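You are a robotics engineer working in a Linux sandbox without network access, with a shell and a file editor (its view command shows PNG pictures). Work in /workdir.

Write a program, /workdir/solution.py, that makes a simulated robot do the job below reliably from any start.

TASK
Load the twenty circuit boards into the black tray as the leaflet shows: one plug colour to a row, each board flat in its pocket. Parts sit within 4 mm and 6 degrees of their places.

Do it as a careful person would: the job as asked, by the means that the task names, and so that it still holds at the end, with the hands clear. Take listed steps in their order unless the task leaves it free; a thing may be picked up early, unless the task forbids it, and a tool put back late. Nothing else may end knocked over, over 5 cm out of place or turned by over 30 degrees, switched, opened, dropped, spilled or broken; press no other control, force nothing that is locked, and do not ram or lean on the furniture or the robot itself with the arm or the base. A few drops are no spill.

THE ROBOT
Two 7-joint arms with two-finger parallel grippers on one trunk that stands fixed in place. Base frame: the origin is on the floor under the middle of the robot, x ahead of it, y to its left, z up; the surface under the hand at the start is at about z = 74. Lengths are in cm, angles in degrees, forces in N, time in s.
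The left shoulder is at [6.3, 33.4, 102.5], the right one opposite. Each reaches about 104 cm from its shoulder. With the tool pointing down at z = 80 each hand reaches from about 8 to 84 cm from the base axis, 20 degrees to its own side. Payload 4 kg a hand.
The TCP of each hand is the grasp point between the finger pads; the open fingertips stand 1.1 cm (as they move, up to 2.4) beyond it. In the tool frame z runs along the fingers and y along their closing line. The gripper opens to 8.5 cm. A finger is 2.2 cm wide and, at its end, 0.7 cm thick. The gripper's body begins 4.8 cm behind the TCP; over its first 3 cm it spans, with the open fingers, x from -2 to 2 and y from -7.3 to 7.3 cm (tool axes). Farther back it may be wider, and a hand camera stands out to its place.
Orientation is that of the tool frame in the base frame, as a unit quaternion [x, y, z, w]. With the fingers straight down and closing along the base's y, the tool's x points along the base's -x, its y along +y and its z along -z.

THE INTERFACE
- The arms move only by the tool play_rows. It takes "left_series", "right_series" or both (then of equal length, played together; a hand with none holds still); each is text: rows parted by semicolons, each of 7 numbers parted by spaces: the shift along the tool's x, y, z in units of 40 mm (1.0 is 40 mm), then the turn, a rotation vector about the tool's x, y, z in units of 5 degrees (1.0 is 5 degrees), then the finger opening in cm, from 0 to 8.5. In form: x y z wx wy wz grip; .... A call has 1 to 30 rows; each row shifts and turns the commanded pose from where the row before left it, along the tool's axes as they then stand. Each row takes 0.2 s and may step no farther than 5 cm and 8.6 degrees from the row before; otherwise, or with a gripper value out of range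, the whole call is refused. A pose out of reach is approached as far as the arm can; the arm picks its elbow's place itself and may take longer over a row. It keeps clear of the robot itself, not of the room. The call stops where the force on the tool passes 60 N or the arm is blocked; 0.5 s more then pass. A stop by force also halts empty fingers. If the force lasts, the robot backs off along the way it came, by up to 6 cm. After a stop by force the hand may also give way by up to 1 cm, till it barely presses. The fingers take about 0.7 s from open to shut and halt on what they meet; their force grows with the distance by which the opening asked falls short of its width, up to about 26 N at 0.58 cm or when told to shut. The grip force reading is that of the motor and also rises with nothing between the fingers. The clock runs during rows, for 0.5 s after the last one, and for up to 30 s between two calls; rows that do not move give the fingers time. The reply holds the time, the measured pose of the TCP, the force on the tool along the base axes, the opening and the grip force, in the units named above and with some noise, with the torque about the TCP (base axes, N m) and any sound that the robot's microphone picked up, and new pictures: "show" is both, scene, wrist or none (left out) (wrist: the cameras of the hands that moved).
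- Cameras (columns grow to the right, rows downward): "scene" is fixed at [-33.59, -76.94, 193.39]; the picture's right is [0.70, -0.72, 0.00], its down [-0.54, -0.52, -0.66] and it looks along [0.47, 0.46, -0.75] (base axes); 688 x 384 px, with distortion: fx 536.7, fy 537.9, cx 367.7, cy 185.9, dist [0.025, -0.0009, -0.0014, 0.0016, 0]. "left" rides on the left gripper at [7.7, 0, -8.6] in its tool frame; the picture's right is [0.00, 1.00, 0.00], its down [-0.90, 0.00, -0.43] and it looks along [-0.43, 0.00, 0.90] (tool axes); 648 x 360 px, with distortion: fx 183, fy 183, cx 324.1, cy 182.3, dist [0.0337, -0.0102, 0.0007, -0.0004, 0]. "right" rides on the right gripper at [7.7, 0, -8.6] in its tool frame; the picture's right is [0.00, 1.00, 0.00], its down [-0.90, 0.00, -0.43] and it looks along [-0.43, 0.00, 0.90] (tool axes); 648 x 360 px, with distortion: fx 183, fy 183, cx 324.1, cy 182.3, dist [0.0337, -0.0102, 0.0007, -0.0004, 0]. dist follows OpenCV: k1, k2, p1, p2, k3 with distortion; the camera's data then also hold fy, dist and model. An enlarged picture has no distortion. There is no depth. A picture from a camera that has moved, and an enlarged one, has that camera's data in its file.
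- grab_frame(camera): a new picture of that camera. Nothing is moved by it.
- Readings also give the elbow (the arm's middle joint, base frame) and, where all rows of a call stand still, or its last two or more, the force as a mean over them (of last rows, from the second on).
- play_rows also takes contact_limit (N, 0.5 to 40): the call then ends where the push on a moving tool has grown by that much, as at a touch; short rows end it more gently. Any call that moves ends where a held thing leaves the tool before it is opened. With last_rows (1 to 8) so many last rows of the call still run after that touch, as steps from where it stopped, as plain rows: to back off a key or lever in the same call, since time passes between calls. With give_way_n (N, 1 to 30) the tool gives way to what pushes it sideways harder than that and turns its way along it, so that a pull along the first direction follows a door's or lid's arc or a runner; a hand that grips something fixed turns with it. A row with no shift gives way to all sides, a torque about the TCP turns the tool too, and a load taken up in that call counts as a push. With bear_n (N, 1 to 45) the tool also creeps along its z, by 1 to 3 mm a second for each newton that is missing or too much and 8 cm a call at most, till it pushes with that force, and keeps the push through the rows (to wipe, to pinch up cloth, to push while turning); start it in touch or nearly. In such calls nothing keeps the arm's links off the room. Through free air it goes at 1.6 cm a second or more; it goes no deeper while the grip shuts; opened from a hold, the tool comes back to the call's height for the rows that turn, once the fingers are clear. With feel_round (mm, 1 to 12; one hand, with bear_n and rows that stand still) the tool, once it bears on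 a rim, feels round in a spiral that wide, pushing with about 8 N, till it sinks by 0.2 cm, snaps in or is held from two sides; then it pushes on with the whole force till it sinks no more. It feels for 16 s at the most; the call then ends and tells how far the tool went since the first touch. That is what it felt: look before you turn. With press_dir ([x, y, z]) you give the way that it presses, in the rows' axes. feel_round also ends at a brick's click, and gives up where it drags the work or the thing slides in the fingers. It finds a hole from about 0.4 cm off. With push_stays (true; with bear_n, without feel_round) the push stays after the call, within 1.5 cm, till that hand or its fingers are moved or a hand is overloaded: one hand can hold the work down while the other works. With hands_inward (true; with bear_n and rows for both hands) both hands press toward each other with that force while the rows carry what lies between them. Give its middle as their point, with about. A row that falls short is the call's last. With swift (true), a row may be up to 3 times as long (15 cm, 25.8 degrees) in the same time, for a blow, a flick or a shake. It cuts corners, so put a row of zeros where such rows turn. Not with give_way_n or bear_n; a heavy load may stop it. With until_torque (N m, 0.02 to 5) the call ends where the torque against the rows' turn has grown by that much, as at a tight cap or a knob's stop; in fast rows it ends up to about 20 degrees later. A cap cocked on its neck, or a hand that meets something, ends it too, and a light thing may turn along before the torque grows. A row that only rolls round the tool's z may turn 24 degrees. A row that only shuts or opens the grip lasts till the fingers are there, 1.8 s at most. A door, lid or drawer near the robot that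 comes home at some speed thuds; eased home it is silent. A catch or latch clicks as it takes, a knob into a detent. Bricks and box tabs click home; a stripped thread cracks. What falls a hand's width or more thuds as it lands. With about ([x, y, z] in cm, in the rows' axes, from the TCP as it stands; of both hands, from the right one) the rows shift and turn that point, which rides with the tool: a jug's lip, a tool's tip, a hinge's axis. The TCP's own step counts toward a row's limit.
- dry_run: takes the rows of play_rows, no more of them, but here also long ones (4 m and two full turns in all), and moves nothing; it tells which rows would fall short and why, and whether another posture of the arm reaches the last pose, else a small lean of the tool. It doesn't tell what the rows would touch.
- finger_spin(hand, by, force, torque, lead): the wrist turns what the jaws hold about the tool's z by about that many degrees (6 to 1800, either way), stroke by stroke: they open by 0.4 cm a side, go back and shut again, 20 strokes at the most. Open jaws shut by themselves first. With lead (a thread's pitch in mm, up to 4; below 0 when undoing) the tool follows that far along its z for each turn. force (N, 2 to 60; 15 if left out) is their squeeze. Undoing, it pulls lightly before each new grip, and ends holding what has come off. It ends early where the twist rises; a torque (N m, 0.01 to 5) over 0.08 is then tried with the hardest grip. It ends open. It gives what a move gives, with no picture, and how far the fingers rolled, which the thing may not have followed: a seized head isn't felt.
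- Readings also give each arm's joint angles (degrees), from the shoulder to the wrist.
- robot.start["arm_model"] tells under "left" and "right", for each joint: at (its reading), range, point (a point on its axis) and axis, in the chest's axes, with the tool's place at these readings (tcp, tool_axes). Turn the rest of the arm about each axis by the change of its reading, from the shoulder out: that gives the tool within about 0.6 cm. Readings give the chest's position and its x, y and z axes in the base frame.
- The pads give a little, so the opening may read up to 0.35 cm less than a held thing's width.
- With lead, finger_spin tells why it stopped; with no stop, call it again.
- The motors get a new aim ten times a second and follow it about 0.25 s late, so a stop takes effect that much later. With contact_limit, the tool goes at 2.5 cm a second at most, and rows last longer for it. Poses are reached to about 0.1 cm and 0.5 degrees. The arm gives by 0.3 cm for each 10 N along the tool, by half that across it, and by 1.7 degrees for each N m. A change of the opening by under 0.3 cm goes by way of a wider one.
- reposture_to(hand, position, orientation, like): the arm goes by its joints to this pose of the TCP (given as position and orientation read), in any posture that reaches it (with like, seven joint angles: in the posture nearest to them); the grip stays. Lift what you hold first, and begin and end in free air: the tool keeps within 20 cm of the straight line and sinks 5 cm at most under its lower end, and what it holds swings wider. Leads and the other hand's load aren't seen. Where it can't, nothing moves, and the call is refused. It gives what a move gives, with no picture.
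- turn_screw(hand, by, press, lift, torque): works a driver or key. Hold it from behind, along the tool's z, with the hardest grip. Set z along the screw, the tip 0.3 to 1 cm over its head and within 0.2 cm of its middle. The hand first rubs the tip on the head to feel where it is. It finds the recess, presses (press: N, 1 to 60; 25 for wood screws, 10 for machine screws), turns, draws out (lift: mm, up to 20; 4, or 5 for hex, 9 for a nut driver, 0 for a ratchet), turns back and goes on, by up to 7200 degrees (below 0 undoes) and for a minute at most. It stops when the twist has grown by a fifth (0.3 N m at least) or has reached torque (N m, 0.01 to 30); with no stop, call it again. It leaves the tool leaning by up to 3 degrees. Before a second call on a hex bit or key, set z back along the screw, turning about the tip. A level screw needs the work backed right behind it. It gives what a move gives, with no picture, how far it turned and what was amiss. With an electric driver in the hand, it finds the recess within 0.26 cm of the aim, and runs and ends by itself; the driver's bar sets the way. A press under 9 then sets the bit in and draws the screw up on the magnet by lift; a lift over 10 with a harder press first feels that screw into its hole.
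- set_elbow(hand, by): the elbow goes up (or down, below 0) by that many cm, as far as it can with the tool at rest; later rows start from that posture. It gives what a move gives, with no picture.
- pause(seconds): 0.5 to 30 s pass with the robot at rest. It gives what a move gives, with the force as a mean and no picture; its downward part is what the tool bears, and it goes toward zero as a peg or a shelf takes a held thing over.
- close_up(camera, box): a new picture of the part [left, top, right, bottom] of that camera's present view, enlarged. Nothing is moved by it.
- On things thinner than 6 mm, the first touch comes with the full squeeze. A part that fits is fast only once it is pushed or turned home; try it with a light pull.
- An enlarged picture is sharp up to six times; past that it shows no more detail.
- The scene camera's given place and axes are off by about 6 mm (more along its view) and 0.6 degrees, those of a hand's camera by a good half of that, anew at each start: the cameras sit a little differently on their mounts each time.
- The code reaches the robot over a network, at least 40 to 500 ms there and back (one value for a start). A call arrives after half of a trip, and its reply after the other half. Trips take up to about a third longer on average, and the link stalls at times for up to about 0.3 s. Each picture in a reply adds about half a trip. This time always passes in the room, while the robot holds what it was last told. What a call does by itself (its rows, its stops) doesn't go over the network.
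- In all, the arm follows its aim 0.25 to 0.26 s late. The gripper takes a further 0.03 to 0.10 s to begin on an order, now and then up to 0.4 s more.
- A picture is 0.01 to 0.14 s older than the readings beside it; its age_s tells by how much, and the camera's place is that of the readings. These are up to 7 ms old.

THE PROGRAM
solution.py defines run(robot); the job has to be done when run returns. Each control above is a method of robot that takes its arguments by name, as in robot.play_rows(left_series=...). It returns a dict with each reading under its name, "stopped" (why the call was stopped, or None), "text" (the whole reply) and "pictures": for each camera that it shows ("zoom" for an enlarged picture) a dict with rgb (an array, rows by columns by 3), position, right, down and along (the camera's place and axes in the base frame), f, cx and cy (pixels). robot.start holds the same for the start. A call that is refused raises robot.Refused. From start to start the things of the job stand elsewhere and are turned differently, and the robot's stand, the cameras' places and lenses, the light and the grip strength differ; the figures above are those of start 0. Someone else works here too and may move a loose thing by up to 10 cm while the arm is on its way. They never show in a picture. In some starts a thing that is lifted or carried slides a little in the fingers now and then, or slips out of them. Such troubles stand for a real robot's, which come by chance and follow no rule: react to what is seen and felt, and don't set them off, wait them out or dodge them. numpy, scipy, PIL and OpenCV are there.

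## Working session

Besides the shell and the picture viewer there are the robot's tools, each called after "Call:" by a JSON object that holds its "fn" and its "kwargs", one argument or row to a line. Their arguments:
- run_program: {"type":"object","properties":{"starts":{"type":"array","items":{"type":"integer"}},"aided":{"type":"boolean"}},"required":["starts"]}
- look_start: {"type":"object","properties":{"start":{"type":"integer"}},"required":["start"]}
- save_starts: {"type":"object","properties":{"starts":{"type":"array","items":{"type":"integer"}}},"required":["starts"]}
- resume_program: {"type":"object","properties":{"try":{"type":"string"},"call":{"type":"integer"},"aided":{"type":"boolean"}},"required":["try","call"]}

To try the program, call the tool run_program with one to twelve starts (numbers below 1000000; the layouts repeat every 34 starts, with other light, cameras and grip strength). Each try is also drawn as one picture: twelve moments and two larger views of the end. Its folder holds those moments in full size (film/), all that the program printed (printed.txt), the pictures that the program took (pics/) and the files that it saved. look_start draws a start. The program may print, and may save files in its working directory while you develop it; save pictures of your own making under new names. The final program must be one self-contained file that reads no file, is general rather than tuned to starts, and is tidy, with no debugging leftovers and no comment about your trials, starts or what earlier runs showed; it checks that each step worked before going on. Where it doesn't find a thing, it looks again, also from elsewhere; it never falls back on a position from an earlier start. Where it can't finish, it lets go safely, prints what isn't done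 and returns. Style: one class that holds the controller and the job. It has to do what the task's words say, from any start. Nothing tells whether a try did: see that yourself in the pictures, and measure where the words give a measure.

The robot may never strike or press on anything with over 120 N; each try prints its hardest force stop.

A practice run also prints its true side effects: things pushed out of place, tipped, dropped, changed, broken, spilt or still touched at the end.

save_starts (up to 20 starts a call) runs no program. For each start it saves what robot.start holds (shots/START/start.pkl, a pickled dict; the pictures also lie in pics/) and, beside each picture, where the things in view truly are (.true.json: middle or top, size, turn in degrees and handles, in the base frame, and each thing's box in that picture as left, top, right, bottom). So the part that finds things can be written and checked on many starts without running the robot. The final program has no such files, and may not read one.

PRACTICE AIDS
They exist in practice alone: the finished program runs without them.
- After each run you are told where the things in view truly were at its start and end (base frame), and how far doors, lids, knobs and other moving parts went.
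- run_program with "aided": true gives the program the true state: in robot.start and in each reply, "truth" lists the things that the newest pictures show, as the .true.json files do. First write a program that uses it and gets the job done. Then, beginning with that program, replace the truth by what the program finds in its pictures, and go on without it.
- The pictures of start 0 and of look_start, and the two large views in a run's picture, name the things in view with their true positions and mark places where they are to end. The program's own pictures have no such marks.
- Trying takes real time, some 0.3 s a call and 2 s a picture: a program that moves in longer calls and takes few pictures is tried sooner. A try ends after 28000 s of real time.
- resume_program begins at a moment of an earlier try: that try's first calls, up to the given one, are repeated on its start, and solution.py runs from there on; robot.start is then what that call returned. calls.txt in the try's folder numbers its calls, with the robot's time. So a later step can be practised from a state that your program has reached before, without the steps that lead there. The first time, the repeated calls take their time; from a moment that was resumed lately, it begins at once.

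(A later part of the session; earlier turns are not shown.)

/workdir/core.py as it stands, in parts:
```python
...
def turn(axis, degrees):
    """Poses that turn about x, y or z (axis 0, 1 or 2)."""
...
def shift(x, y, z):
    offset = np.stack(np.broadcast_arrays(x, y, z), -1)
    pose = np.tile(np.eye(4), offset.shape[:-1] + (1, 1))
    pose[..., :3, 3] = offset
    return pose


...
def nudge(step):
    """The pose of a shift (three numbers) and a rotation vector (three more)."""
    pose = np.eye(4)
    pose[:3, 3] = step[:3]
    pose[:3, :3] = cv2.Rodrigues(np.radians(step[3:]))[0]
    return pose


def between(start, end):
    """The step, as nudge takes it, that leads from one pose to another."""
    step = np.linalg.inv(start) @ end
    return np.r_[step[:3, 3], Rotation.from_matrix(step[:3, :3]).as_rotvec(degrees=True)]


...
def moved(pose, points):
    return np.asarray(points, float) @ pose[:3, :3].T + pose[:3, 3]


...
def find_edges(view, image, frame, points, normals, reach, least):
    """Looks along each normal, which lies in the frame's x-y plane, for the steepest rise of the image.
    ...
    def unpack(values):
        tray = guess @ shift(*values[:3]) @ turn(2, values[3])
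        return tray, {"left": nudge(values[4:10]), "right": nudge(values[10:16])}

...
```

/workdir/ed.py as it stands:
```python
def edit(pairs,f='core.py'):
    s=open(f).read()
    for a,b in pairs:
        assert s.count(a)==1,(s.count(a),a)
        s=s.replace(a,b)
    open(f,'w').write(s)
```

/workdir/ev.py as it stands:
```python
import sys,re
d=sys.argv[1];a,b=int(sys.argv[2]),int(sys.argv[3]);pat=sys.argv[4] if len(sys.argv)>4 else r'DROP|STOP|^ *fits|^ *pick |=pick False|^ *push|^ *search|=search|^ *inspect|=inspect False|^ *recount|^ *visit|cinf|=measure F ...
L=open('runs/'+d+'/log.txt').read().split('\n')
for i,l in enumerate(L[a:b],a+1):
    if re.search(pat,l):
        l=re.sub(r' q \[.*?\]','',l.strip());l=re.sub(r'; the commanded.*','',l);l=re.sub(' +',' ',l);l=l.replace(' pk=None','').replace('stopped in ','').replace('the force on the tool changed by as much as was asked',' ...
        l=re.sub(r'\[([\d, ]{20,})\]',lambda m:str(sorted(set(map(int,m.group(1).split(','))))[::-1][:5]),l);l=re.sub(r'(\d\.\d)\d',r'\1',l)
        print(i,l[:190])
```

```bash
cd /workdir && grep -n "^ *end\|^ *tray\|^ *board <" runs/016_start24/log.txt | cut -c1-220; python3 ev.py 016_start24 0 99999 '^ *pick |=pick False|^ *push|^ *recount|^ *load_row|=insert False|^ *check_tray|cinf' | cut -c1-170 | head -90
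```

```text
132:  board <black P(81.53 33.25 74.06 y-96.0 t0.0) pk=None> 0.79
133:  board <white P(67.10 35.84 74.06 y90.0 t0.0) pk=None> 0.82
134:  board <black P(52.89 41.47 74.06 y-6.0 t0.0) pk=None> 0.80
135:  board <orange P(40.79 33.38 74.06 y36.0 t0.0) pk=None> 0.79
136:  board <orange P(30.30 32.44 74.06 y90.0 t0.0) pk=None> 0.59
137:  board <black P(29.30 45.25 74.06 y-60.0 t0.0) pk=None> 0.64
138:  board <black P(65.22 52.33 74.06 y18.0 t0.0) pk=None> 0.82
139:  board <blue P(59.91 65.20 74.06 y174.0 t0.0) pk=None> 0.77
140:  board <blue P(46.86 58.57 74.06 y12.0 t0.0) pk=None> 0.83
141:  board <orange P(31.80 61.92 74.06 y-108.0 t0.0) pk=None> 0.61
142:  board <orange P(70.44 -25.51 74.06 y156.0 t0.0) pk=None> 0.79
143:  board <blue P(57.38 -25.06 74.06 y-162.0 t0.0) pk=None> 0.72
144:  board <white P(30.30 -22.95 74.06 y-120.0 t0.0) pk=None> 0.63
145:  board <white P(45.57 -25.73 74.06 y-102.0 t0.0) pk=None> 0.76
146:  board <white P(38.98 -36.66 74.06 y-162.0 t0.0) pk=None> 0.65
147:  board <blue P(26.24 -37.46 74.06 y-54.0 t0.0) pk=None> 0.59
148:  board <blue P(60.40 -38.08 74.06 y-108.0 t0.0) pk=None> 0.76
149:  board <orange P(45.30 -48.16 74.06 y0.0 t0.0) pk=None> 0.76
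150:  board <white P(62.11 -55.63 74.06 y-138.0 t0.0) pk=None> 0.74
151:  board <black P(28.96 -50.67 74.06 y126.0 t0.0) pk=None> 0.56
152:  tray P(55.10 5.04 78.56 y-0.1 t0.0) [array([ 0.24,  0.22, -0.06, -0.04, -0.52, -0.12]), array([-0.15,  0.29,  0.47, -0.38, -0.32, -0.21])] [P(81.10 -39.00 74.06 y-2.0 t0.0)]
2579:end <white P(72.01 12.09 77.12 y0.5 t0.0) pk=1> [ 0.1  -0.29  0.06  0.01  0.    0.55]
2580:end <white P(71.99 -9.98 77.09 y0.0 t0.0) pk=4> [ 0.11 -0.28  0.03 -0.    0.    0.08]
2581:end <white P(71.95 -2.73 77.09 y0.1 t0.0) pk=3> [ 0.06 -0.39  0.03  0.    0.    0.18]
2582:end <white P(72.08 4.69 77.14 y0.0 t0.0) pk=2> [ 0.19 -0.33  0.08  0.   -0.    0.08]
2583:end <orange P(60.73 -9.98 77.10 y-0.1 t0.0) pk=9> [ 0.04 -0.29  0.04  0.   -0.   -0.08]
2584:end <orange P(60.77 -2.56 77.07 y0.6 t0.0) pk=8> [ 0.08 -0.23  0.01 -0.    0.01  0.69]
2585:end <orange P(60.87 4.61 77.12 y-0.6 t0.0) pk=None> 
2586:end <orange P(60.73 19.28 77.13 y0.9 t0.0) pk=None> 
2587:end <orange P(60.71 12.08 77.13 y0.1 t0.0) pk=6> [ 0.   -0.31  0.07  0.    0.    0.19]
2588:end <blue P(49.52 19.46 77.14 y0.6 t0.0) pk=10> [ 0.   -0.31  0.08  0.01 -0.01  0.71]
2589:end <blue P(49.57 12.24 77.12 y0.7 t0.0) pk=11> [ 0.06 -0.17  0.06  0.    0.    0.74]
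2590:end <blue P(49.44 4.78 77.12 y-0.3 t0.0) pk=12> [-0.06 -0.26  0.06 -0.    0.   -0.27]
2591:end <blue P(49.58 -2.45 77.07 y-0.1 t0.0) pk=13> [ 0.09 -0.14  0.01 -0.01  0.01 -0.01]
2592:end <blue P(49.58 -9.89 77.06 y-0.4 t0.0) pk=14> [ 0.1  -0.22  0.   -0.01  0.   -0.31]
2593:end <black P(38.36 -9.84 77.06 y0.0 t0.0) pk=19> [ 0.08 -0.18  0.   -0.01 -0.    0.07]
2594:end <black P(38.34 -2.50 77.06 y0.1 t0.0) pk=18> [ 0.05 -0.2   0.   -0.01  0.01  0.21]
2595:end <black P(38.45 19.67 77.13 y0.1 t0.0) pk=15> [ 0.13 -0.11  0.07  0.01 -0.    0.17]
2596:end <black P(38.31 12.27 77.12 y-0.2 t0.0) pk=16> [ 0.   -0.15  0.06  0.01  0.   -0.1 ]
2597:end <black P(38.37 4.89 77.07 y0.1 t0.0) pk=17> [ 0.07 -0.16  0.01 -0.    0.01  0.2 ]
2598:end <white P(71.92 19.67 77.15 y0.2 t0.0) pk=0> [ 0.01 -0.07  0.09  0.    0.    0.31]
160 recount
162 load_row white
165 pick leg<c0.5 <white P(67.1 35.8 74.0 y90.0 t0.0)> left g7(side0 lean-20 var0) -> P(71.9 19.7 77.5 y-0.1 t0.0) pk=True>
217 pick leg<c0.3 <white P(30.3 -22.9 74.0 y-120.0 t0.0)> left g8(side0 lean-15 var0) -> P(71.9 12.3 77.5 y-0.1 t0.0) pk=True>
269 pick leg<c0.3 <white P(38.9 -36.6 74.0 y-162.0 t0.0)> right g8(side0 lean-15 var0) -> P(71.8 -9.7 77.5 y-0.1 t0.0) pk=True>
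323 pick leg<c0.3 <white P(45.5 -25.7 74.0 y-102.0 t0.0)> right g8(side0 lean-15 var0) -> P(71.8 -2.3 77.5 y-0.1 t0.0) pk=True>
373 pick leg<c0.5 <white P(62.1 -55.6 74.0 y-138.0 t0.0)> right g6(side0 lean-25 var0) -> P(71.9 5.0 77.5 y-0.1 t0.0) pk=True>
422 load_row orange
425 pick leg<c0.2 <orange P(45.3 -48.1 74.0 y0.0 t0.0)> right g11(side0 lean0 var0) -> P(60.6 -9.6 77.5 y-0.1 t0.0) pk=True>
478 pick leg<c0.0 <orange P(70.4 -25.5 74.0 y156.0 t0.0)> right g10(side0 lean-5 var0) -> P(60.6 -2.3 77.5 y-0.1 t0.0) pk=True>
531 pick leg<c0.2 <orange P(30.3 32.4 74.0 y90.0 t0.0)> right g9(side0 lean-10 var0) -> P(60.7 5.0 77.5 y-0.1 t0.0) pk=True>
583 pick leg<c0.2 <orange P(31.8 61.9 74.0 y-108.0 t0.0)> left g9(side0 lean-10 var0) -> P(60.7 19.7 77.5 y-0.1 t0.0) pk=True>
639 pick leg<c0.3 <orange P(40.7 33.3 74.0 y36.0 t0.0)> left g11(side0 lean0 var0) -> P(60.7 12.3 77.5 y-0.1 t0.0) pk=True>
688 load_row blue
691 pick leg<c0.2 <blue P(46.8 58.5 74.0 y12.0 t0.0)> left g10(side0 lean-5 var0) -> P(49.5 19.7 77.5 y-0.1 t0.0) pk=True>
743 pick leg<c0.1 <blue P(59.9 65.2 74.0 y174.0 t0.0)> left g11(side0 lean0 var0) -> P(49.5 12.4 77.5 y-0.1 t0.0) pk=True>
768 =insert False
791 pick leg<c5.9 <blue T(60.6 21.5 81.2 y101.8 t21.9)> left g1703(side2 lean-50 var18) -> P(65.3 35.6 77.1 y-60.1 t42.0) pk=False>
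826 =pick False
831 pick leg<c9.0 <blue T(60.6 21.3 81.2 y101.9 t22.6)> left g1703(side2 lean-50 var18) -> P(65.3 35.6 77.1 y-60.1 t42.0) pk=False>
880 pick leg<c0.1 <blue P(64.9 36.5 74.0 y-60.1 t0.0)> left g11(side0 lean0 var0) -> P(49.5 12.4 77.5 y-0.1 t0.0) pk=True>
931 pick leg<c0.4 <blue P(26.2 -37.4 74.0 y-54.0 t0.0)> left g8(side0 lean-15 var0) -> P(49.5 5.0 77.5 y-0.1 t0.0) pk=True>
969 =insert False
990 pick leg<c0.0 <blue P(57.3 -25.0 74.0 y-162.0 t0.0)> right g10(side0 lean-5 var0) -> P(49.4 -9.6 77.5 y-0.1 t0.0) pk=True>
1020 =insert False
1041 pick leg<c0.3 <blue P(52.2 -11.3 78.5 y-16.0 t0.0)> left g34(side1 lean0 var0) -> P(49.4 -2.3 77.5 y-0.1 t0.0) pk=True>
1094 pick leg<c0.0 <blue P(60.4 -38.0 74.0 y-108.0 t0.0)> right g10(side0 lean-5 var0) -> P(49.4 -9.6 77.5 y-0.1 t0.0) pk=True>
1148 load_row black
1151 pick leg<c0.5 <black P(28.9 -50.6 74.0 y126.0 t0.0)> right g8(side0 lean-15 var0) -> P(38.2 -9.6 77.5 y-0.1 t0.0) pk=True>
1177 =insert False
1198 pick leg<c0.5 <black P(30.3 -47.6 74.0 y152.0 t0.0)> right g8(side0 lean-15 var0) -> P(38.2 -9.6 77.5 y-0.1 t0.0) pk=True>
1249 pick leg<c0.6 <black P(29.3 45.2 74.0 y-60.0 t0.0)> left g77(side3 lean-15 var0) -> P(38.3 19.7 77.5 y-0.1 t0.0) pk=True>
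1278 =insert False
1299 pick leg<c0.5 <black P(31.6 37.6 74.0 y-39.6 t0.0)> left g14(side0 lean15 var0) -> P(38.3 19.7 77.5 y-0.1 t0.0) pk=True>
1324 =insert False
1345 pick leg<c0.2 <black P(35.1 38.7 74.0 y-83.0 t0.0)> right g14(side0 lean15 var0) -> P(38.2 -2.3 77.5 y-0.1 t0.0) pk=True>
1401 pick leg<c0.3 <black P(48.6 39.0 74.0 y-35.3 t0.0)> left g80(side3 lean0 var0) -> P(38.3 19.7 77.5 y-0.1 t0.0) pk=True>
1443 =insert False
1461 =insert False
1481 =insert False
1500 =insert False
1519 =insert False
1538 =insert False
1570 pick leg<c0.3 <black P(48.6 39.0 74.0 y-35.3 t0.0)> left g34(side1 lean0 var0) -> P(38.3 19.7 77.5 y-0.1 t0.0) pk=True>
1608 =insert False
1639 pick leg<c0.2 <black P(52.8 41.4 74.0 y-6.0 t0.0)> left g11(side0 lean0 var0) -> P(38.3 12.4 77.5 y-0.1 t0.0) pk=True>
1665 =pick False
1668 pick leg<c0.3 <black P(65.2 52.3 74.0 y18.0 t0.0)> left g34(side1 lean0 var0) -> P(38.3 12.4 77.5 y-0.1 t0.0) pk=True>
1708 =insert False
1740 pick leg<c9.5 <black P(81.5 33.2 74.0 y-96.0 t0.0)> left g1169(side2 lean40 var12) -> P(38.3 5.0 77.5 y-0.1 t0.0) pk=True>
1778 =insert False
1796 =insert False
1814 =insert False
1844 check_tray
2002 recount
2028 load_row white
2031 pick leg<c4.5 <white P(71.9 19.2 77.1 y-0.0 t0.0)> left g242(side2 lean5 var2) -> P(71.9 19.7 77.5 y-0.1 t0.0) pk=True>
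2070 =insert False
2088 =insert False
2106 =insert False
2124 =insert False
2153 load_row orange
2156 pick leg<c4.3 <orange P(60.8 19.2 77.1 y0.8 t0.0)> left g218(side1 lean0 var2) -> P(60.7 19.7 77.5 y-0.1 t0.0) pk=True>
2163 =pick False
2166 pick leg<c4.0 <orange P(60.9 4.5 77.0 y-0.6 t0.0)> right g194(side0 lean-5 var2) -> P(60.7 5.0 77.5 y-0.1 t0.0) pk=True>
2177 =pick False
2179 load_row blue
2181 load_row black
2183 check_tray
2329 recount
2369 load_row white
2372 pick leg<c4.4 <white P(72.1 4.6 77.1 y-0.0 t0.0)> left g192(side0 lean-15 var2) -> P(71.9 5.0 77.5 y-0.1 t0.0) pk=True>
2379 =pick False
2382 pick leg<c4.3 <white P(71.9 -2.7 77.0 y0.1 t0.0)> right g191(side0 lean-20 var2) -> P(71.8 -2.3 77.5 y-0.1 t0.0) pk=True>
2394 =pick False
2396 load_row orange
2399 pick leg<c4.3 <orange P(60.7 19.2 77.1 y0.8 t0.0)> left g218(side1 lean0 var2) -> P(60.7 19.7 77.5 y-0.1 t0.0) pk=True>
2410 =pick False
2413 pick leg<c4.0 <orange P(60.8 4.6 77.1 y-0.6 t0.0)> right g194(side0 lean-5 var2) -> P(60.7 5.0 77.5 y-0.1 t0.0) pk=True>
2424 =pick False
2426 load_row blue
2428 load_row black
2430 check_tray
```

View /workdir/runs/016_start24/film.png

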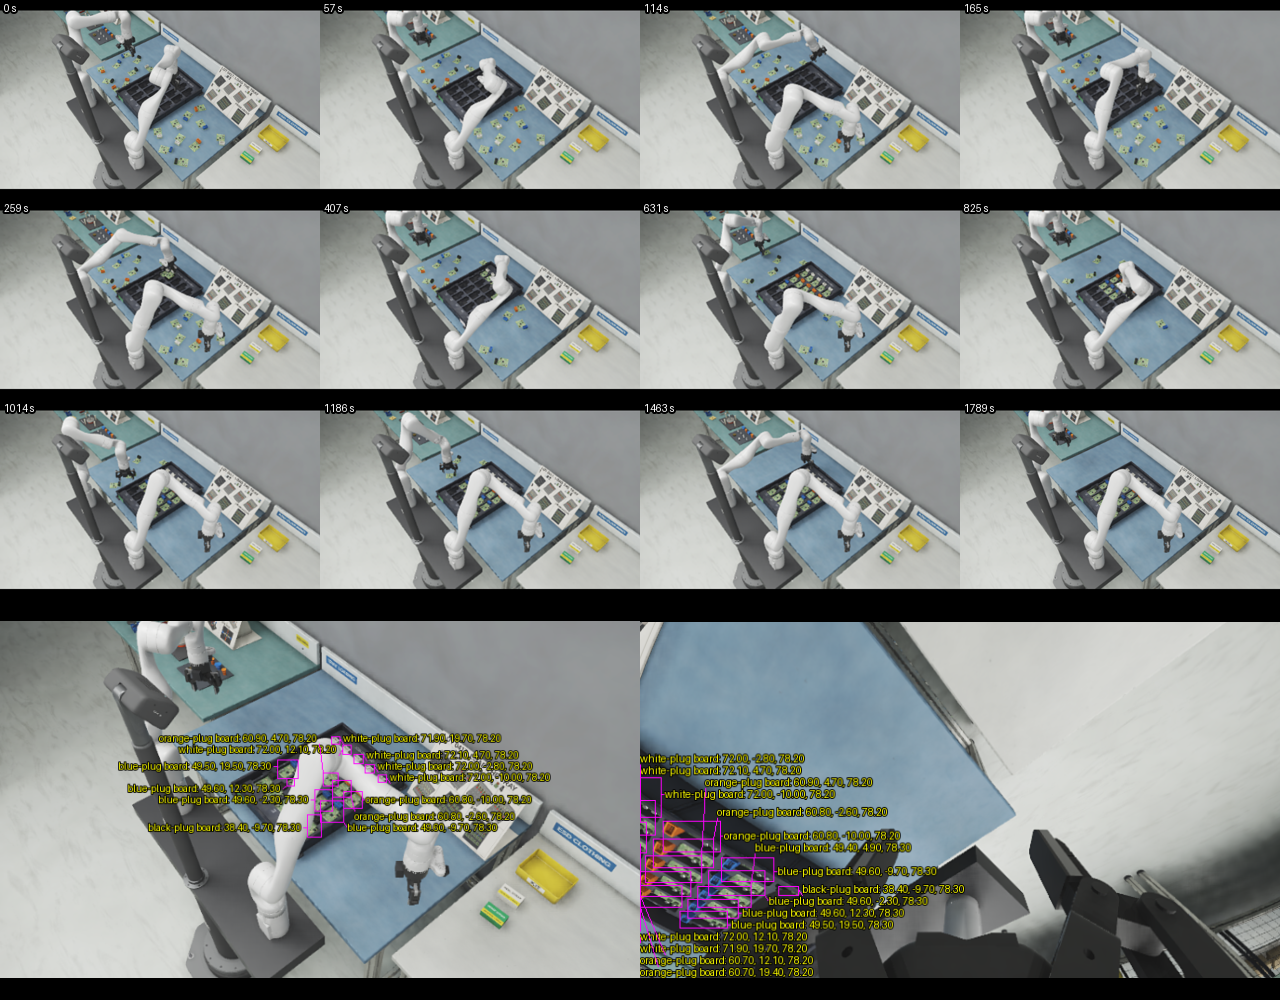

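```bash
cd /workdir && sed -n 791,880p runs/016_start24/log.txt | sed -E 's/ q \[[^]]*\]//; s/ +/ /g' | cut -c1-210; grep -n " seat " runs/016_start24/log.txt | sed -E 's/ +/ /g' | cut -c1-150 | head -24
```

```text
 pick leg<c5.9 <blue T(60.62 21.52 81.22 y101.8 t21.9) pk=None> left g1703(side2 lean-50 var18) -> P(65.37 35.61 77.14 y-60.1 t42.0) pk=False>
 travel left T(59.35 27.46 86.43 y-78.5 t48.1)
 #386 t654.6 play_rows left rows18 [51.66 45. 86.99] F [ 0.5 -0.2 0.5] o 8.51 g 0.0 
 #387 t659.0 play_rows left rows18 [59.31 27.42 86.47] F [-0.1 -0.1 -0.3] o 8.51 g 0.1 
 =travel True 
 #388 t660.3 play_rows left rows2 [59.31 27.42 86.49] F [-0.9 -0.3 0. ] o 7.18 g 0.1 
 settle left T(59.70 25.85 84.96 y-78.5 t48.1) [[0.00,0.00,2.00]] 0.15
 #389 t661.9 play_rows left rows4 [59.77 25.75 84.92] F [-0.7 0.1 0.3] o 7.18 g 0.0 
 =settle True 
 feel_to left T(60.37 22.72 82.09 y-78.5 t48.1)
 #390 t664.4 play_rows left rows11 [60.17 24.13 83.3 ] F [-1.3 -0.5 1.2] o 7.2 g 0.2 STOP stopped in row 9 (left hand): the force on the tool changed by as much as was asked; the commanded pose now lies on the 
 =feel_to False 
 #391 t666.0 play_rows left rows4 [59.36 27.4 86.33] F [ 0. -0.6 0.5] o 7.2 g 0.1 
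 #392 t667.4 play_rows left rows2 [59.36 27.4 86.32] F [ 0.1 0.4 -0.5] o 8.52 g 0.0 
 visit <blue T(60.62 21.52 81.22 y101.8 t21.9) pk=None>
 travel left T(57.61 15.57 92.81 y-116.9 t6.5)
 #394 t671.1 play_rows left rows13 [57.68 15.53 92.8 ] F [ 0. -0.6 0.4] o 8.52 g 0.0 
 =travel True 
 measure left <blue T(60.62 21.52 81.22 y101.8 t21.9) pk=None>
 fits view93 [18] T(60.67 21.37 81.24 y101.9 t22.6)
 =measure True <blue T(60.67 21.37 81.24 y101.9 t22.6) pk=None> seat [ -0.05 1.62 4.18 -127.64 103.43 26.04]
 =visit None 
 search [[60.37 22.72 82.09]]
 travel left T(59.13 16.16 96.64 y-100.7 t6.5)
 #397 t674.1 play_rows left rows7 [59.07 16.13 96.64] F [0.4 0.6 0. ] o 8.52 g 0.0 
 =travel True 
 strays view94 [60.37 22.72 82.09] 18.00
 =strays [] 
 travel left T(53.78 24.20 96.64 y-77.8 t6.5)
 #400 t677.2 play_rows left rows7 [53.79 24.13 96.72] F [ 0.8 -0.3 0.2] o 8.52 g 0.1 
 =travel True 
 strays view95 [60.37 22.72 82.09] 18.00
 =strays [] 
 fits view96 [55, 27, 26, 55, 55, 28, 55, 27, 35, 54, 55, 27, 55, 28] P(48.64 39.07 74.09 y-35.3 t0.2)
 =search True 
 =pick False 
 plan <blue T(60.67 21.37 81.24 y101.9 t22.6) pk=None>
 plan_turn <blue T(60.67 21.37 81.24 y101.9 t22.6) pk=None> arr(751, 1101) dict
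 =plan_turn leg<c9.0 <blue T(60.67 21.37 81.24 y101.9 t22.6) pk=None> left g1703(side2 lean-50 var18) -> P(65.37 35.61 77.14 y-60.1 t42.0) pk=False> 
 =plan leg<c9.0 <blue T(60.67 21.37 81.24 y101.9 t22.6) pk=None> left g1703(side2 lean-50 var18) -> P(65.37 35.61 77.14 y-60.1 t42.0) pk=False> 
 pick leg<c9.0 <blue T(60.67 21.37 81.24 y101.9 t22.6) pk=None> left g1703(side2 lean-50 var18) -> P(65.37 35.61 77.14 y-60.1 t42.0) pk=False>
 travel left T(59.47 27.26 86.51 y-77.7 t47.4)
 #404 t684.6 play_rows left rows11 [59.5 27.51 86.64] F [ 0.8 0.2 -0.5] o 8.52 g 0.1 
 =travel True 
 #405 t685.9 play_rows left rows2 [59.5 27.5 86.63] F [-1.1 0.4 0.2] o 7.16 g 0.1 
 settle left T(59.79 25.67 85.03 y-77.7 t47.4) [[0.00,0.00,2.00]] 0.15
 #406 t687.5 play_rows left rows4 [59.84 25.6 84.98] F [ 0.5 -0.4 -0.2] o 7.16 g 0.0 
 =settle True 
 feel_to left T(60.42 22.57 82.12 y-77.7 t47.4)
 #407 t690.5 play_rows left rows11 [60.39 22.48 82.09] F [-0.1 -0.2 -0.3] o 7.16 g 0.2 
 =feel_to True 
 #408 t692.0 play_rows left rows2 [60.38 22.47 82.09] F [0.2 0.4 0.3] o 5.79 g 27.4 
 #409 t693.8 play_rows left rows5 [60.48 22.57 85.13] F [-1. -0.3 -0.6] o 5.79 g 28.0 
 measure_held
 =measure_held True T(60.77 21.47 84.28 y102.0 t22.6) dgrip [-0. 0. 0. 0. 0. -0.]
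 =pick True 
 deliver leg<c9.0 <blue T(60.67 21.37 81.24 y101.9 t22.6) pk=None> left g1703(side2 lean-50 var18) -> P(65.37 35.61 77.14 y-60.1 t42.0) pk=False>
 lay_down P(65.37 35.61 77.14 y-60.1 t42.0)
 travel left T(64.80 36.73 80.80 y119.8 t67.9)
 #411 t698.2 play_rows left rows16 [62.2 28.78 89.33] F [-0.1 -0.4 -0.5] o 5.79 g 27.8 
 #412 t702.2 play_rows left rows16 [64.77 36.66 80.75] F [ 0.5 0.2 -0.2] o 5.79 g 27.5 
 #413 t706.1 set_elbow left rows1 [64.75 36.61 80.73] F [ 0. -0.2 0.5] o 5.79 g 27.8 
 =travel True 
 measure_held
 =measure_held True P(65.32 35.49 80.07 y-60.3 t42.3) dgrip [-0. 0. 0. 0. 0. -0.]
 #414 t707.7 play_rows left rows4 [64.83 36.76 79.26] F [-0.2 -1. -0.1] o 5.79 g 27.7 
 feel_to left T(64.80 36.73 77.80 y119.8 t67.9)
 #415 t709.5 play_rows left rows5 [64.83 36.8 77.81] F [-0.5 -1.2 -2. ] o 5.79 g 27.8 
 =feel_to True 
 =lay_down True 
 release 1.40
 #416 t710.8 play_rows left rows2 [64.83 36.8 77.81] F [ 0.2 0.7 -0.5] o 7.18 g 0.1 
 #417 t712.6 play_rows left rows5 [64.73 36.71 83.8 ] F [-0.8 0. 0.1] o 7.18 g 0.0 
 #418 t714.0 play_rows left rows2 [64.75 36.68 83.78] F [-0.1 0.3 0. ] o 8.47 g 0.1 
 measure left <blue P(65.40 35.68 77.15 y-60.1 t42.0) pk=None>
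 fits view97 [0, 22, 19] P(64.89 36.55 73.96 y-60.1 t0.1)
 =measure True <blue P(64.87 36.57 74.06 y-60.2 t0.0) pk=None>
 visit <blue P(64.87 36.57 74.06 y-60.2 t0.0) pk=None>
 travel left T(64.47 43.24 85.64 y93.5 t6.5)
 #421 t718.5 play_rows left rows13 [64.62 43.26 85.71] F [0.4 0.8 0.2] o 8.47 g 0.1 
 =travel True 
 measure left <blue P(64.87 36.57 74.06 y-60.2 t0.0) pk=None>
 fits view98 [55] P(64.91 36.56 74.06 y-60.1 t0.4)
 =measure True <blue P(64.91 36.56 74.06 y-60.1 t0.0) pk=None>
 =visit None 
 =release None 
 =deliver None 
 plan <blue P(64.91 36.56 74.06 y-60.1 t0.0) pk=None>
 =plan leg<c0.1 <blue P(64.91 36.56 74.06 y-60.1 t0.0) pk=None> left g11(side0 lean0 var0) -> P(49.51 12.40 77.56 y-0.1 t0.0) pk=True> 
 pick leg<c0.1 <blue P(64.91 36.56 74.06 y-60.1 t0.0) pk=None> left g11(side0 lean0 var0) -> P(49.51 12.40 77.56 y-0.1 t0.0) pk=True>
212: =measure True <white P(71.95 19.65 77.17 y0.1 t0.0) pk=0> seat [ 0.04 -0.09 0.11 0.01 -0.01 0.12]
264: =measure True <white P(72.04 12.46 77.17 y0.7 t0.0) pk=1> seat [ 0.14 0.08 0.11 0. -0.01 0.72]
318: =measure True <white P(72.02 -9.75 77.15 y-0.0 t0.0) pk=4> seat [ 0.14 -0.04 0.09 0. -0.02 0.03]
368: =measure True <white P(71.97 -2.50 77.14 y0.1 t0.0) pk=3> seat [ 0.08 -0.16 0.08 0.01 -0.01 0.16]
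418: =measure True <white P(72.04 5.02 77.15 y-0.0 t0.0) pk=2> seat [ 0.14 0. 0.09 0.01 -0.02 0.05]
473: =measure True <orange P(60.74 -9.77 77.13 y-0.1 t0.0) pk=9> seat [ 0.06 -0.08 0.07 0. -0.01 -0.04]
526: =measure True <orange P(60.78 -2.36 77.12 y0.5 t0.0) pk=8> seat [ 0.09 -0.03 0.06 0.01 -0.02 0.56]
578: =measure True <orange P(60.87 4.98 77.14 y-0.5 t0.0) pk=7> seat [ 0.18 -0.05 0.08 0.01 -0.01 -0.44]
634: =measure True <orange P(60.73 19.75 77.16 y0.4 t0.0) pk=5> seat [ 0.01 -0. 0.1 0.01 -0.01 0.46]
684: =measure True <orange P(60.77 12.44 77.17 y0.4 t0.0) pk=6> seat [ 0.06 0.05 0.11 0. -0. 0.43]
738: =measure True <blue P(49.57 19.74 77.18 y0.6 t0.0) pk=10> seat [ 0.05 -0.03 0.12 0. -0. 0.69]
811: =measure True <blue T(60.67 21.37 81.24 y101.9 t22.6) pk=None> seat [ -0.05 1.62 4.18 -127.64 103.43 26.04]
926: =measure True <blue P(49.68 12.32 77.15 y0.6 t0.0) pk=11> seat [ 0.17 -0.09 0.09 0. -0.01 0.66]
1050: =measure True <blue P(52.27 -11.37 78.56 y-15.9 t0.0) pk=None> seat [ 2.79 -1.69 1.5 0. 0. -15.84]
1089: =measure True <blue P(49.53 -2.29 77.16 y-0.0 t0.0) pk=13> seat [ 0.04 0.03 0.1 -0.01 0. 0.04]
1144: =measure True <blue P(49.55 -9.65 77.15 y-0.4 t0.0) pk=14> seat [ 0.06 0.03 0.09 0.01 -0.01 -0.35]
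1244: =measure True <black P(38.33 -9.60 77.13 y-0.0 t0.0) pk=19> seat [ 0.05 0.06 0.07 0.01 -0.01 0.03]
1396: =measure True <black P(38.32 -2.29 77.10 y0.1 t0.0) pk=18> seat [0.03 0.01 0.04 0. 0. 0.19]
1634: =measure True <black P(38.39 19.74 77.17 y0.0 t0.0) pk=15> seat [ 0.07 -0.03 0.11 -0. -0. 0.09]
1735: =measure True <black P(38.24 12.40 77.15 y-0.2 t0.0) pk=16> seat [-0.07 -0.02 0.09 -0.01 0. -0.13]
1840: =measure True <black P(38.37 4.87 77.10 y0.1 t0.0) pk=17> seat [ 0.07 -0.18 0.04 -0. 0.01 0.21]
1858: =measure True <white P(71.94 19.33 77.15 y0.0 t0.0) pk=None> seat [ 0.03 -0.4 0.09 0.02 0. 0.11]
1861: =measure True <white P(72.03 12.09 77.11 y0.5 t0.0) pk=1> seat [ 0.12 -0.28 0.05 0. 0. 0.55]
1864: =measure True <white P(72.05 -10.18 77.06 y0.0 t0.0) pk=None> seat [ 0.17 -0.48 0. 0. -0.01 0.09]
```

```bash
cd /workdir && sed -n '1401,1480p;1590,1636p;1760,1842p' runs/016_start24/log.txt | grep -v "travel\|settle\|^ *measure_held$\|=feel_to" | sed -E 's/ q \[[^]]*\]//; s/ +/ /g; s/stopped in //; s/\(left hand\): the force.*/touch/' | cut -c1-170
```

```text
 pick leg<c0.3 <black P(48.63 39.08 74.06 y-35.3 t0.0) pk=None> left g80(side3 lean0 var0) -> P(38.32 19.78 77.56 y-0.1 t0.0) pk=True>
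 #650 t1096.5 play_rows right rows16 [ 56.65 -30.53 92.47] F [ 0. -0.5 0.4] o 8.51 g 0.0 
 #651 t1100.5 play_rows right rows16 [ 38.05 -60.08 100.13] F [-0.7 -0.4 0.6] o 8.51 g 0.1 
 #653 t1104.0 play_rows left rows12 [52.06 37.77 81.53] F [ 0.8 -0.4 0.4] o 8.52 g 0.0 
 measure left <black P(48.63 39.08 74.06 y-35.3 t0.0) pk=None>
 fits view150 [51] P(48.59 38.99 74.08 y-35.3 t0.2)
 =measure True <black P(48.58 38.98 74.06 y-35.3 t0.1) pk=None>
 #655 t1106.3 play_rows left rows2 [52.05 37.78 81.54] F [-0.2 0. 0.2] o 3.24 g 0.2 
 #656 t1107.9 play_rows left rows4 [51.91 37.91 79.43] F [-1.1 0.3 0.4] o 3.24 g 0.0 
 feel_to left T(51.91 37.79 77.62 y-125.3 t0.1)
 #657 t1109.9 play_rows left rows6 [51.83 37.82 77.66] F [-0.1 -0.7 -0.5] o 3.24 g 0.1 
 #658 t1111.4 play_rows left rows2 [51.84 37.82 77.67] F [ 0.2 -0.7 0.3] o 1.81 g 27.5 
 #659 t1113.4 play_rows left rows5 [51.91 37.8 80.69] F [ 0.4 0.1 -1.3] o 1.81 g 27.8 
 fits view151 [44] P(48.65 38.89 77.08 y-35.3 t0.3)
 =measure_held True P(48.65 38.89 77.08 y-35.3 t0.3) dgrip [ 0.03 -0.05 -0. 0.08 0.3 -0. ]
 =pick True 
 deliver leg<c0.3 <black P(48.58 38.98 74.06 y-35.3 t0.1) pk=None> left g80(side3 lean0 var0) -> P(38.32 19.78 77.56 y-0.1 t0.0) pk=True>
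 insert P(38.32 19.78 77.56 y-0.1 t0.0)
 #662 t1118.0 play_rows left rows15 [41.58 20.67 85.19] F [-0.3 0.2 -1.1] o 1.81 g 28.4 
 fits view152 [45] P(38.30 19.65 81.51 y0.3 t0.1)
 =measure_held True P(38.30 19.65 81.51 y0.3 t0.1) dgrip [-0.01 -0. -0.05 0.04 -0.09 -0.06]
 #664 t1120.0 play_rows left rows4 [41.63 20.8 83.62] F [ 0.7 0.5 -0.1] o 1.81 g 27.7 
 #665 t1121.6 play_rows left rows4 [41.66 20.8 82.63] F [-0.1 0.5 -0.2] o 1.81 g 28.1 
 feel_to left T(41.61 20.78 81.13 y-90.0 t0.2)
 #666 t1123.3 play_rows left rows6 [41.55 20.79 82.18] F [ 0.1 -0.6 0.2] o 1.81 g 28.0 STOP row 4 touch
 fits view153 [44] P(38.26 19.80 78.52 y-0.0 t0.3)
 =measure_held True P(38.26 19.80 78.52 y-0.0 t0.3) dgrip [0.01 0. 0.01 0.07 0.12 0.07]
 =insert False 
 insert P(38.32 19.78 77.56 y-0.1 t0.0)
 #669 t1126.7 play_rows left rows9 [41.69 20.83 85.26] F [-0.4 0.1 -0.1] o 1.81 g 27.4 
 fits view154 [44] P(38.40 19.83 81.59 y-0.0 t0.2)
 =measure_held True P(38.40 19.83 81.59 y-0.0 t0.2) dgrip [-0.03 0.02 0.01 0. 0.07 -0.01]
 #671 t1128.8 play_rows left rows4 [41.57 20.65 83.48] F [ 0.4 -0.8 0.1] o 1.81 g 27.7 
 #672 t1129.8 play_rows left rows1 [41.59 20.8 82.66] F [-0.7 -0.1 0.2] o 1.81 g 28.0 
 feel_to left T(41.61 20.76 81.14 y-90.0 t0.4)
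 #673 t1131.5 play_rows left rows6 [41.57 20.78 82.15] F [ 0.5 -0.1 0.9] o 1.81 g 27.8 STOP row 4 touch
 fits view155 [45] P(38.26 19.79 78.54 y0.0 t0.7)
 =measure_held True P(38.26 19.79 78.54 y0.0 t0.7) dgrip [-0. -0.02 0.04 0.08 0.21 0.03]
 =insert False 
 insert P(38.20 19.90 77.56 y-0.1 t0.0)
 #676 t1134.8 play_rows left rows9 [41.47 20.86 85.23] F [-1. 0.2 -0.5] o 1.81 g 28.0 
 fits view156 [45] P(38.20 19.84 81.56 y0.0 t0.4)
 =measure_held True P(38.20 19.84 81.56 y0.0 t0.4) dgrip [-0.02 0.02 -0.02 0.06 0.07 0.01]
 #678 t1136.9 play_rows left rows4 [41.52 20.96 83.61] F [-0.3 0.7 0. ] o 1.81 g 28.1 
 #679 t1138.5 play_rows left rows4 [41.52 20.99 82.52] F [-0.9 0. -0.8] o 1.81 g 28.0 
 #680 t1139.5 play_rows left rows1 [41.53 20.83 82.65] F [ 0.2 -0.6 0.2] o 1.81 g 27.2 
 #681 t1140.5 play_rows left rows1 [41.42 20.92 82.6 ] F [ 0.3 -0.2 -0.8] o 1.81 g 27.6 
 feel_to left T(41.49 20.89 81.15 y-90.1 t0.7)
 #682 t1142.1 play_rows left rows5 [41.5 20.9 82.19] F [ 0.6 -0.3 -0.1] o 1.81 g 27.9 STOP row 4 touch
 fits view157 [43] P(38.21 19.89 78.54 y-0.0 t0.5)
 =measure_held True P(38.21 19.89 78.54 y-0.0 t0.5) dgrip [ 0.01 -0.01 0. 0.29 0.29 -0.04]
 deliver leg<c0.3 <black P(48.51 39.22 74.07 y-35.2 t0.0) pk=None> left g34(side1 lean0 var0) -> P(38.32 19.78 77.56 y-0.1 t0.0) pk=True>
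 insert P(38.32 19.78 77.56 y-0.1 t0.0)
 #730 t1207.0 play_rows left rows15 [41.92 20.69 85.02] F [ 0.2 -0.1 -0.7] o 1.77 g 27.9 
 fits view169 [50] P(38.42 19.52 81.41 y-0.1 t0.1)
 =measure_held True P(38.42 19.52 81.41 y-0.1 t0.1) dgrip [-0.06 -0.04 -0.03 -0.07 0.02 -0.03]
 #732 t1209.1 play_rows left rows4 [41.74 20.94 83.49] F [ 1. 1.3 -0.9] o 1.77 g 28.1 
 #733 t1210.7 play_rows left rows4 [41.73 20.98 82.55] F [-0.7 0.7 -0.8] o 1.77 g 27.8 
 feel_to left T(41.81 20.95 81.13 y89.9 t0.3)
 #734 t1212.3 play_rows left rows5 [41.8 20.98 82.14] F [-1.1 -0.1 1.1] o 1.77 g 27.3 STOP row 4 touch
 fits view170 [51] P(38.33 19.81 78.59 y-0.1 t0.2)
 =measure_held True P(38.33 19.81 78.59 y-0.1 t0.2) dgrip [ 0.03 0.01 0.06 0.24 -0.06 0. ]
 =insert False 
 insert P(38.32 19.78 77.56 y-0.1 t0.0)
 #737 t1215.6 play_rows left rows9 [41.79 20.96 85.02] F [ 0.6 -0.4 -1.4] o 1.77 g 27.7 
 fits view171 [50] P(38.34 19.77 81.48 y-0.0 t0.1)
 =measure_held True P(38.34 19.77 81.48 y-0.0 t0.1) dgrip [ 0.03 -0.02 0.01 -0.12 0.16 0.05]
 #739 t1217.7 play_rows left rows4 [41.83 20.9 83.4 ] F [-0.7 -0.1 0.1] o 1.77 g 27.4 
 #740 t1219.2 play_rows left rows4 [41.64 21.06 82.52] F [-0.4 -0.1 -0.3] o 1.77 g 27.5 
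 #741 t1220.2 play_rows left rows1 [41.76 20.97 82.52] F [ 0. -0.2 -0.5] o 1.77 g 27.5 
 feel_to left T(41.76 20.97 81.13 y89.8 t0.1)
 #742 t1222.0 play_rows left rows5 [41.82 20.9 81.14] F [ 0.3 -0.3 -1. ] o 1.77 g 27.4 
 fits view172 [50] P(38.35 19.74 77.59 y0.0 t0.1)
 =measure_held True P(38.35 19.74 77.59 y0.0 t0.1) dgrip [-0.03 0.02 -0.01 -0.06 0.05 0.04]
 =insert True 
 release 0.60
 #744 t1223.9 play_rows left rows2 [41.83 20.9 81.17] F [-0.4 0.1 0.6] o 2.41 g 0.0 
 #745 t1225.5 play_rows left rows4 [41.95 20.85 85.2 ] F [-0.1 -0.3 0.4] o 2.41 g 0.1 
 #746 t1227.3 play_rows left rows2 [41.91 20.84 85.15] F [-0.1 0.4 -0.2] o 8.51 g 0.0 
 measure left <black P(38.35 19.74 77.59 y0.0 t0.1) pk=None>
 fits view173 [54] P(38.39 19.74 77.18 y0.0 t0.1)
 =measure True <black P(38.39 19.74 77.17 y0.0 t0.0) pk=15> seat [ 0.07 -0.03 0.11 -0. -0. 0.09]
 =release None 
 =deliver None 
 deliver leg<c9.5 <black P(81.48 33.39 74.06 y-92.4 t0.0) pk=None> left g1169(side2 lean40 var12) -> P(38.30 5.06 77.56 y-0.1 t0.0) pk=True>
 insert P(38.30 5.06 77.56 y-0.1 t0.0)
 #803 t1316.7 play_rows left rows19 [41.14 5.96 85.05] F [-0.2 0.3 1.1] o 3.93 g 27.7 
 fits view188 [22, 22, 21, 18, 15] P(38.45 5.09 81.45 y-0.5 t4.0) P(38.26 12.28 76.98 y-0.2 t1.0)
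 =measure_held True P(38.45 5.09 81.45 y-0.5 t4.0) dgrip [ 0.09 -0.09 -0.02 3.02 -2.05 -0.23]
 #805 t1319.0 play_rows left rows4 [41.07 6.11 83.25] F [-0.1 -0.5 -0.5] o 3.93 g 28.1 
 #806 t1319.9 play_rows left rows1 [41.1 6.13 82.44] F [-0.4 0.5 -0.5] o 3.93 g 27.9 
 feel_to left T(41.14 6.13 81.38 y-154.4 t36.0)
 #807 t1321.4 play_rows left rows5 [41.13 6.12 82.34] F [-1.5 0.4 -0.9] o 3.93 g 28.0 STOP row 3 touch
 fits view189 [21, 21, 21, 21, 15] P(38.33 5.07 78.81 y0.7 t3.1) P(38.28 12.28 77.08 y-0.2 t0.7)
 =measure_held True P(38.33 5.07 78.81 y0.7 t3.1) dgrip [ 0.03 0.04 -0.11 -3.07 0.1 0.54]
 =insert False 
 insert P(38.30 5.06 77.56 y-0.1 t0.0)
 #810 t1325.0 play_rows left rows9 [41.05 5.93 85.13] F [ 0.2 -0.7 -0.8] o 3.93 g 27.3 
 fits view190 [21, 21, 21, 20, 15] P(38.25 5.09 81.49 y0.1 t0.1) P(38.28 12.29 77.02 y-0.1 t1.0)
 =measure_held True P(38.25 5.09 81.49 y0.1 t0.1) dgrip [ 0.01 -0.02 -0.06 -0.12 -0.06 0.1 ]
 #812 t1327.3 play_rows left rows4 [41.14 5.87 83.42] F [ 0.3 0.6 -0.6] o 3.93 g 27.8 
 #813 t1328.3 play_rows left rows1 [41.14 5.87 82.7 ] F [ 0.1 -0.1 -0.2] o 3.93 g 27.7 
 feel_to left T(41.10 5.88 81.24 y-156.0 t37.2)
 #814 t1329.9 play_rows left rows5 [41.17 5.87 82.2 ] F [0.2 0.9 1.2] o 3.93 g 27.4 STOP row 4 touch
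 fits view191 [21, 21, 21, 20, 14] P(38.36 5.02 78.59 y0.1 t0.1) P(38.26 12.25 77.08 y-0.1 t0.6)
 =measure_held True P(38.36 5.02 78.59 y0.1 t0.1) dgrip [-0.01 -0.01 0.03 0.08 -0.06 -0.05]
 =insert False 
 insert P(38.18 5.18 77.56 y-0.1 t0.0)
 #817 t1333.5 play_rows left rows9 [40.97 6.07 85.08] F [-0.4 0.4 -0.6] o 3.93 g 27.8 
 fits view192 [21, 21, 21, 19, 15] P(38.14 5.25 81.48 y0.0 t0.3) P(38.28 12.28 77.03 y-0.0 t1.1)
 =measure_held True P(38.14 5.25 81.48 y0.0 t0.3) dgrip [ 0. 0.01 -0. -0.15 -0. -0.01]
 #819 t1335.8 play_rows left rows4 [41.01 5.95 83.34] F [-1. 0.3 -0.5] o 3.93 g 27.8 
 #820 t1336.8 play_rows left rows1 [40.96 5.99 82.66] F [ 0.4 0. -1.1] o 3.93 g 27.6 
 feel_to left T(40.99 6.00 81.23 y-156.0 t37.1)
 #821 t1338.4 play_rows left rows5 [40.91 5.97 82.19] F [-0.8 -0.3 1. ] o 3.93 g 27.9 STOP row 4 touch
 fits view193 [21, 21, 21, 21, 15] P(38.11 5.13 78.59 y0.1 t0.1) P(38.26 12.26 77.09 y-0.1 t0.7)
 =measure_held True P(38.11 5.13 78.59 y0.1 t0.1) dgrip [ 0. -0.01 0.01 0.14 0.04 0.17]
 =insert False 
 insert P(38.42 4.94 77.56 y-0.1 t0.0)
 #824 t1341.4 play_rows left rows6 [41.25 5.73 85.19] F [-0.3 -0.2 -0.4] o 3.93 g 27.9 
 fits view194 [21, 21, 21, 21, 17] P(38.42 4.88 81.56 y0.1 t0.1) P(38.26 12.25 77.03 y-0.0 t1.0)
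 =measure_held True P(38.42 4.88 81.56 y0.1 t0.1) dgrip [-0.03 -0.01 -0.03 -0.12 -0.04 -0.15]
 #826 t1343.7 play_rows left rows4 [41.29 5.82 83.43] F [ 0. -0.4 0.2] o 3.93 g 28.2 
 #827 t1344.7 play_rows left rows1 [41.25 5.86 82.55] F [-0.5 -0.3 -0.2] o 3.93 g 27.8 
 #828 t1345.7 play_rows left rows1 [41.32 5.78 82.58] F [-0.1 -1.2 -0.8] o 3.93 g 27.6 
 feel_to left T(41.26 5.78 81.23 y-156.0 t37.1)
 #829 t1347.5 play_rows left rows5 [41.22 5.7 81.27] F [-0.1 0.2 0.4] o 3.93 g 27.8 
 fits view195 [21, 21, 21, 20, 13] P(38.32 4.84 77.60 y0.1 t0.2) P(38.28 12.25 77.10 y-0.2 t0.6)
 =measure_held True P(38.32 4.84 77.60 y0.1 t0.2) dgrip [-0.07 -0. -0.04 0.14 0.06 -0.02]
 =insert True 
 release 0.60
 #831 t1349.6 play_rows left rows2 [41.15 5.68 81.22] F [ 1.1 -0.3 -0.1] o 4.6 g 0.0 
 #832 t1351.2 play_rows left rows4 [41.18 5.69 85.36] F [ 0.4 0.3 -0.2] o 4.6 g 0.0 
 #833 t1352.8 play_rows left rows2 [41.2 5.68 85.26] F [ 0.2 0.8 -0.6] o 8.47 g 0.1 
 measure left <black P(38.32 4.84 77.60 y0.1 t0.2) pk=None>
 fits view196 [51] P(38.38 4.87 77.13 y0.1 t0.2)
 =measure True <black P(38.37 4.87 77.10 y0.1 t0.0) pk=17> seat [ 0.07 -0.18 0.04 -0. 0.01 0.21]
 =release None 
 =deliver None 
```

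```bash
cd /workdir && cat > e3.py <<'EOF'
from ed import edit
edit([
('''def fit_tray(views, guess):
    """Fits the tray's pose and the errors of both cameras' mounts to the pockets' edges.

    Also gives, for each pocket, the share of its outline that a view confirms."""
''','''def fit_tray(views, guess, calibrate):
    """Fits the tray's place to the pockets' edges; to calibrate, also its height and the cameras' errors.

    Gives the pose, these errors, and for each pocket the share of its outline that a view confirms."""
'''),
('''        tray = guess @ shift(*values[:3]) @ turn(2, values[3])
        return tray, {"left": nudge(values[4:10]), "right": nudge(values[10:16])}

    def misses(values):
        tray, mounts = unpack(values)
        return [((project(view, moved(tray, marks[found]), view.given @ mounts[view.hand]) - pixels)
                 * across).sum(1) for view, (found, pixels, across) in zip(views, edges)]

    values = np.zeros(16)
    for reach in (1.2, 0.8, 0.5, 0.3, 0.15, 0.15):
        tray, mounts = unpack(values)
        edges = []
        for view in views:
            view.camera = view.given @ mounts[view.hand]
            edges.append(find_edges(view, view.grey, tray, marks, normals, reach, 20))
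''','''        yaw, x, y, z, *rest = np.pad(values, (0, 16 - len(values)))
        return guess @ shift(x, y, z) @ turn(2, yaw), {"left": nudge(rest[:6]), "right": nudge(rest[6:])}

    def corrected(errors):
        return [SimpleNamespace(**{**vars(view), "camera": view.camera @ errors[view.hand]}) for view in views]

    def misses(values):
        tray, errors = unpack(values)
        return [((project(view, moved(tray, marks[found])) - pixels) * across).sum(1)
                for view, (found, pixels, across) in zip(corrected(errors), edges)]

    values = np.zeros(16 if calibrate else 3)
    for reach in (1.2, 0.8, 0.5, 0.3, 0.15, 0.15):
        tray, errors = unpack(values)
        edges = [find_edges(view, view.grey, tray, marks, normals, reach, 20) for view in corrected(errors)]
'''),
('''def project(view, points, camera=None):
    camera = view.camera if camera is None else camera
    local = (points - camera[:3, 3]) @ camera[:3, :3]
''','''def project(view, points):
    local = (points - view.camera[:3, 3]) @ view.camera[:3, :3]
'''),
])
EOF
python3 e3.py; cat > t20.py <<'EOF'
import pickle,sys,time
from core import *
np.set_printoptions(precision=2,suppress=True,linewidth=200)
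def load(d):
    D=pickle.load(open(f'runs/{d}/dev.pkl','rb'));V=[]
    for v in D['views']:
        V.append(v)
    return D,V
def mk(v):
    rgb=cv2.imdecode(v['jpg'],1)[...,::-1].astype(np.float32)
    return SimpleNamespace(hand=v['hand'],rgb=rgb,grey=rgb.mean(2),camera=v['camera'],focal=v['focal'],centre=v['centre'])
if __name__=='__main__':
  for d in sys.argv[1:]:
    D,V=load(d);f0=V[0]['focal'];print(d)
    for n,v in enumerate(V):
        if n>32 and abs(v['focal']-f0)<0.03*f0:
            loc=between(D['tray'],v['camera'])[:3]
            if abs(loc[0])>28 or abs(loc[1])>22: continue
            t=time.time();tray,_,c=fit_tray([mk(v)],D['tray'],False)
            print(n,v['call'],v['hand'],loc,between(D['tray'],tray)[[0,1,5]],'conf %.2f'%c.sum(),'%.2fs'%(time.time()-t))
EOF
OMP_NUM_THREADS=1 python3 t20.py 016_start24 015_start15
```

```text
016_start24
35 134 left [ 9.76 15.81 12.39] [ 0.05 -0.06  0.03] conf 1.45 0.09s
36 140 left [ 9.66 15.7   8.32] [ 0.09 -0.04  0.04] conf 1.00 0.08s
51 205 right [11.11 -6.63  9.3 ] [-0.04  0.03  0.03] conf 1.65 0.09s
60 243 right [  1.65 -13.89  14.89] [ 0.    0.05 -0.12] conf 2.15 0.09s
65 266 right [ 1.   -6.51 14.35] [-0.02  0.04  0.01] conf 2.45 0.09s
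66 271 right [ 1.01 -6.6  10.35] [-0.04  0.01  0.06] conf 2.05 0.09s
69 285 right [-25.48  21.96   9.28] [0. 0. 0.] conf 0.00 0.07s
70 289 right [-0.03  0.53 13.85] [-0.04  0.02 -0.02] conf 3.65 0.09s
71 293 right [0.37 0.85 9.66] [-0.03  0.02  0.03] conf 1.95 0.09s
90 380 left [-4.76 12.95 27.76] [ 0.05 -0.23  0.03] conf 8.20 0.09s
91 383 left [ 4.52 19.75 22.62] [ 0.04 -0.23 -0.02] conf 3.25 0.09s
94 398 left [ 5.43 17.4  27.68] [ 0.08 -0.29  0.03] conf 5.90 0.09s
107 464 left [-5.68  0.35 27.56] [ 0.06 -0.19  0.03] conf 10.40 0.09s
108 467 left [-6.73  0.16 22.41] [ 0.07 -0.2   0.04] conf 7.70 0.10s
112 488 right [ -5.16 -14.89  27.25] [ 0.02 -0.18  0.01] conf 6.70 0.09s
113 491 right [ -4.01 -16.15  21.86] [ 0.01 -0.17  0.  ] conf 4.10 0.09s
122 529 right [-10.17 -13.77  14.24] [ 0.   -0.18 -0.06] conf 1.70 0.09s
123 534 right [-10.14 -13.81  10.39] [-0.   -0.2  -0.03] conf 1.10 0.09s
137 599 left [-18.22  18.34  27.46] [ 0.08 -0.33 -0.01] conf 4.40 0.09s
015_start15
41 153 left [ 9.33 15.67 12.01] [0.02 0.01 0.03] conf 1.75 0.09s
42 157 left [ 9.58 15.44  8.05] [ 0.02 -0.01  0.12] conf 1.40 0.08s
71 288 right [  5.33 -14.33  27.69] [-0.05 -0.01  0.  ] conf 6.90 0.09s
72 291 right [  3.61 -14.31  22.14] [-0.06 -0.02  0.04] conf 5.25 0.09s
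76 309 right [ 5.76 -8.1  27.68] [-0.04 -0.07  0.02] conf 10.05 0.09s
77 312 right [  4.99 -19.07  22.63] [-0.06 -0.04 -0.02] conf 4.15 0.09s
96 399 left [ 5.46 13.73 27.25] [ 0.01  0.01 -0.01] conf 6.85 0.09s
119 512 right [ -4.28 -11.66  27.55] [-0.02 -0.03 -0.01] conf 8.85 0.09s
129 554 right [  4.57 -12.88  27.56] [-0.02  0.02 -0.01] conf 8.85 0.09s
130 557 right [  9.51 -18.88  22.01] [-0.03  0.   -0.03] conf 3.15 0.09s
139 597 left [-5.36 14.63 27.29] [-0.01  0.02  0.  ] conf 6.85 0.09s
144 613 left [-11.62  15.48  13.34] [0.03 0.06 0.02] conf 2.10 0.09s
145 618 left [-11.43  15.45   9.64] [0.02 0.06 0.  ] conf 1.85 0.09s
160 698 left [-18.35  20.75  27.38] [-0.01  0.04 -0.03] conf 4.05 0.09s
174 765 left [-15.83  10.95  27.32] [-0.02  0.03 -0.02] conf 7.45 0.09s
189 826 left [17.09 18.22 27.33] [ 0.03  0.01 -0.07] conf 5.25 0.09s
```

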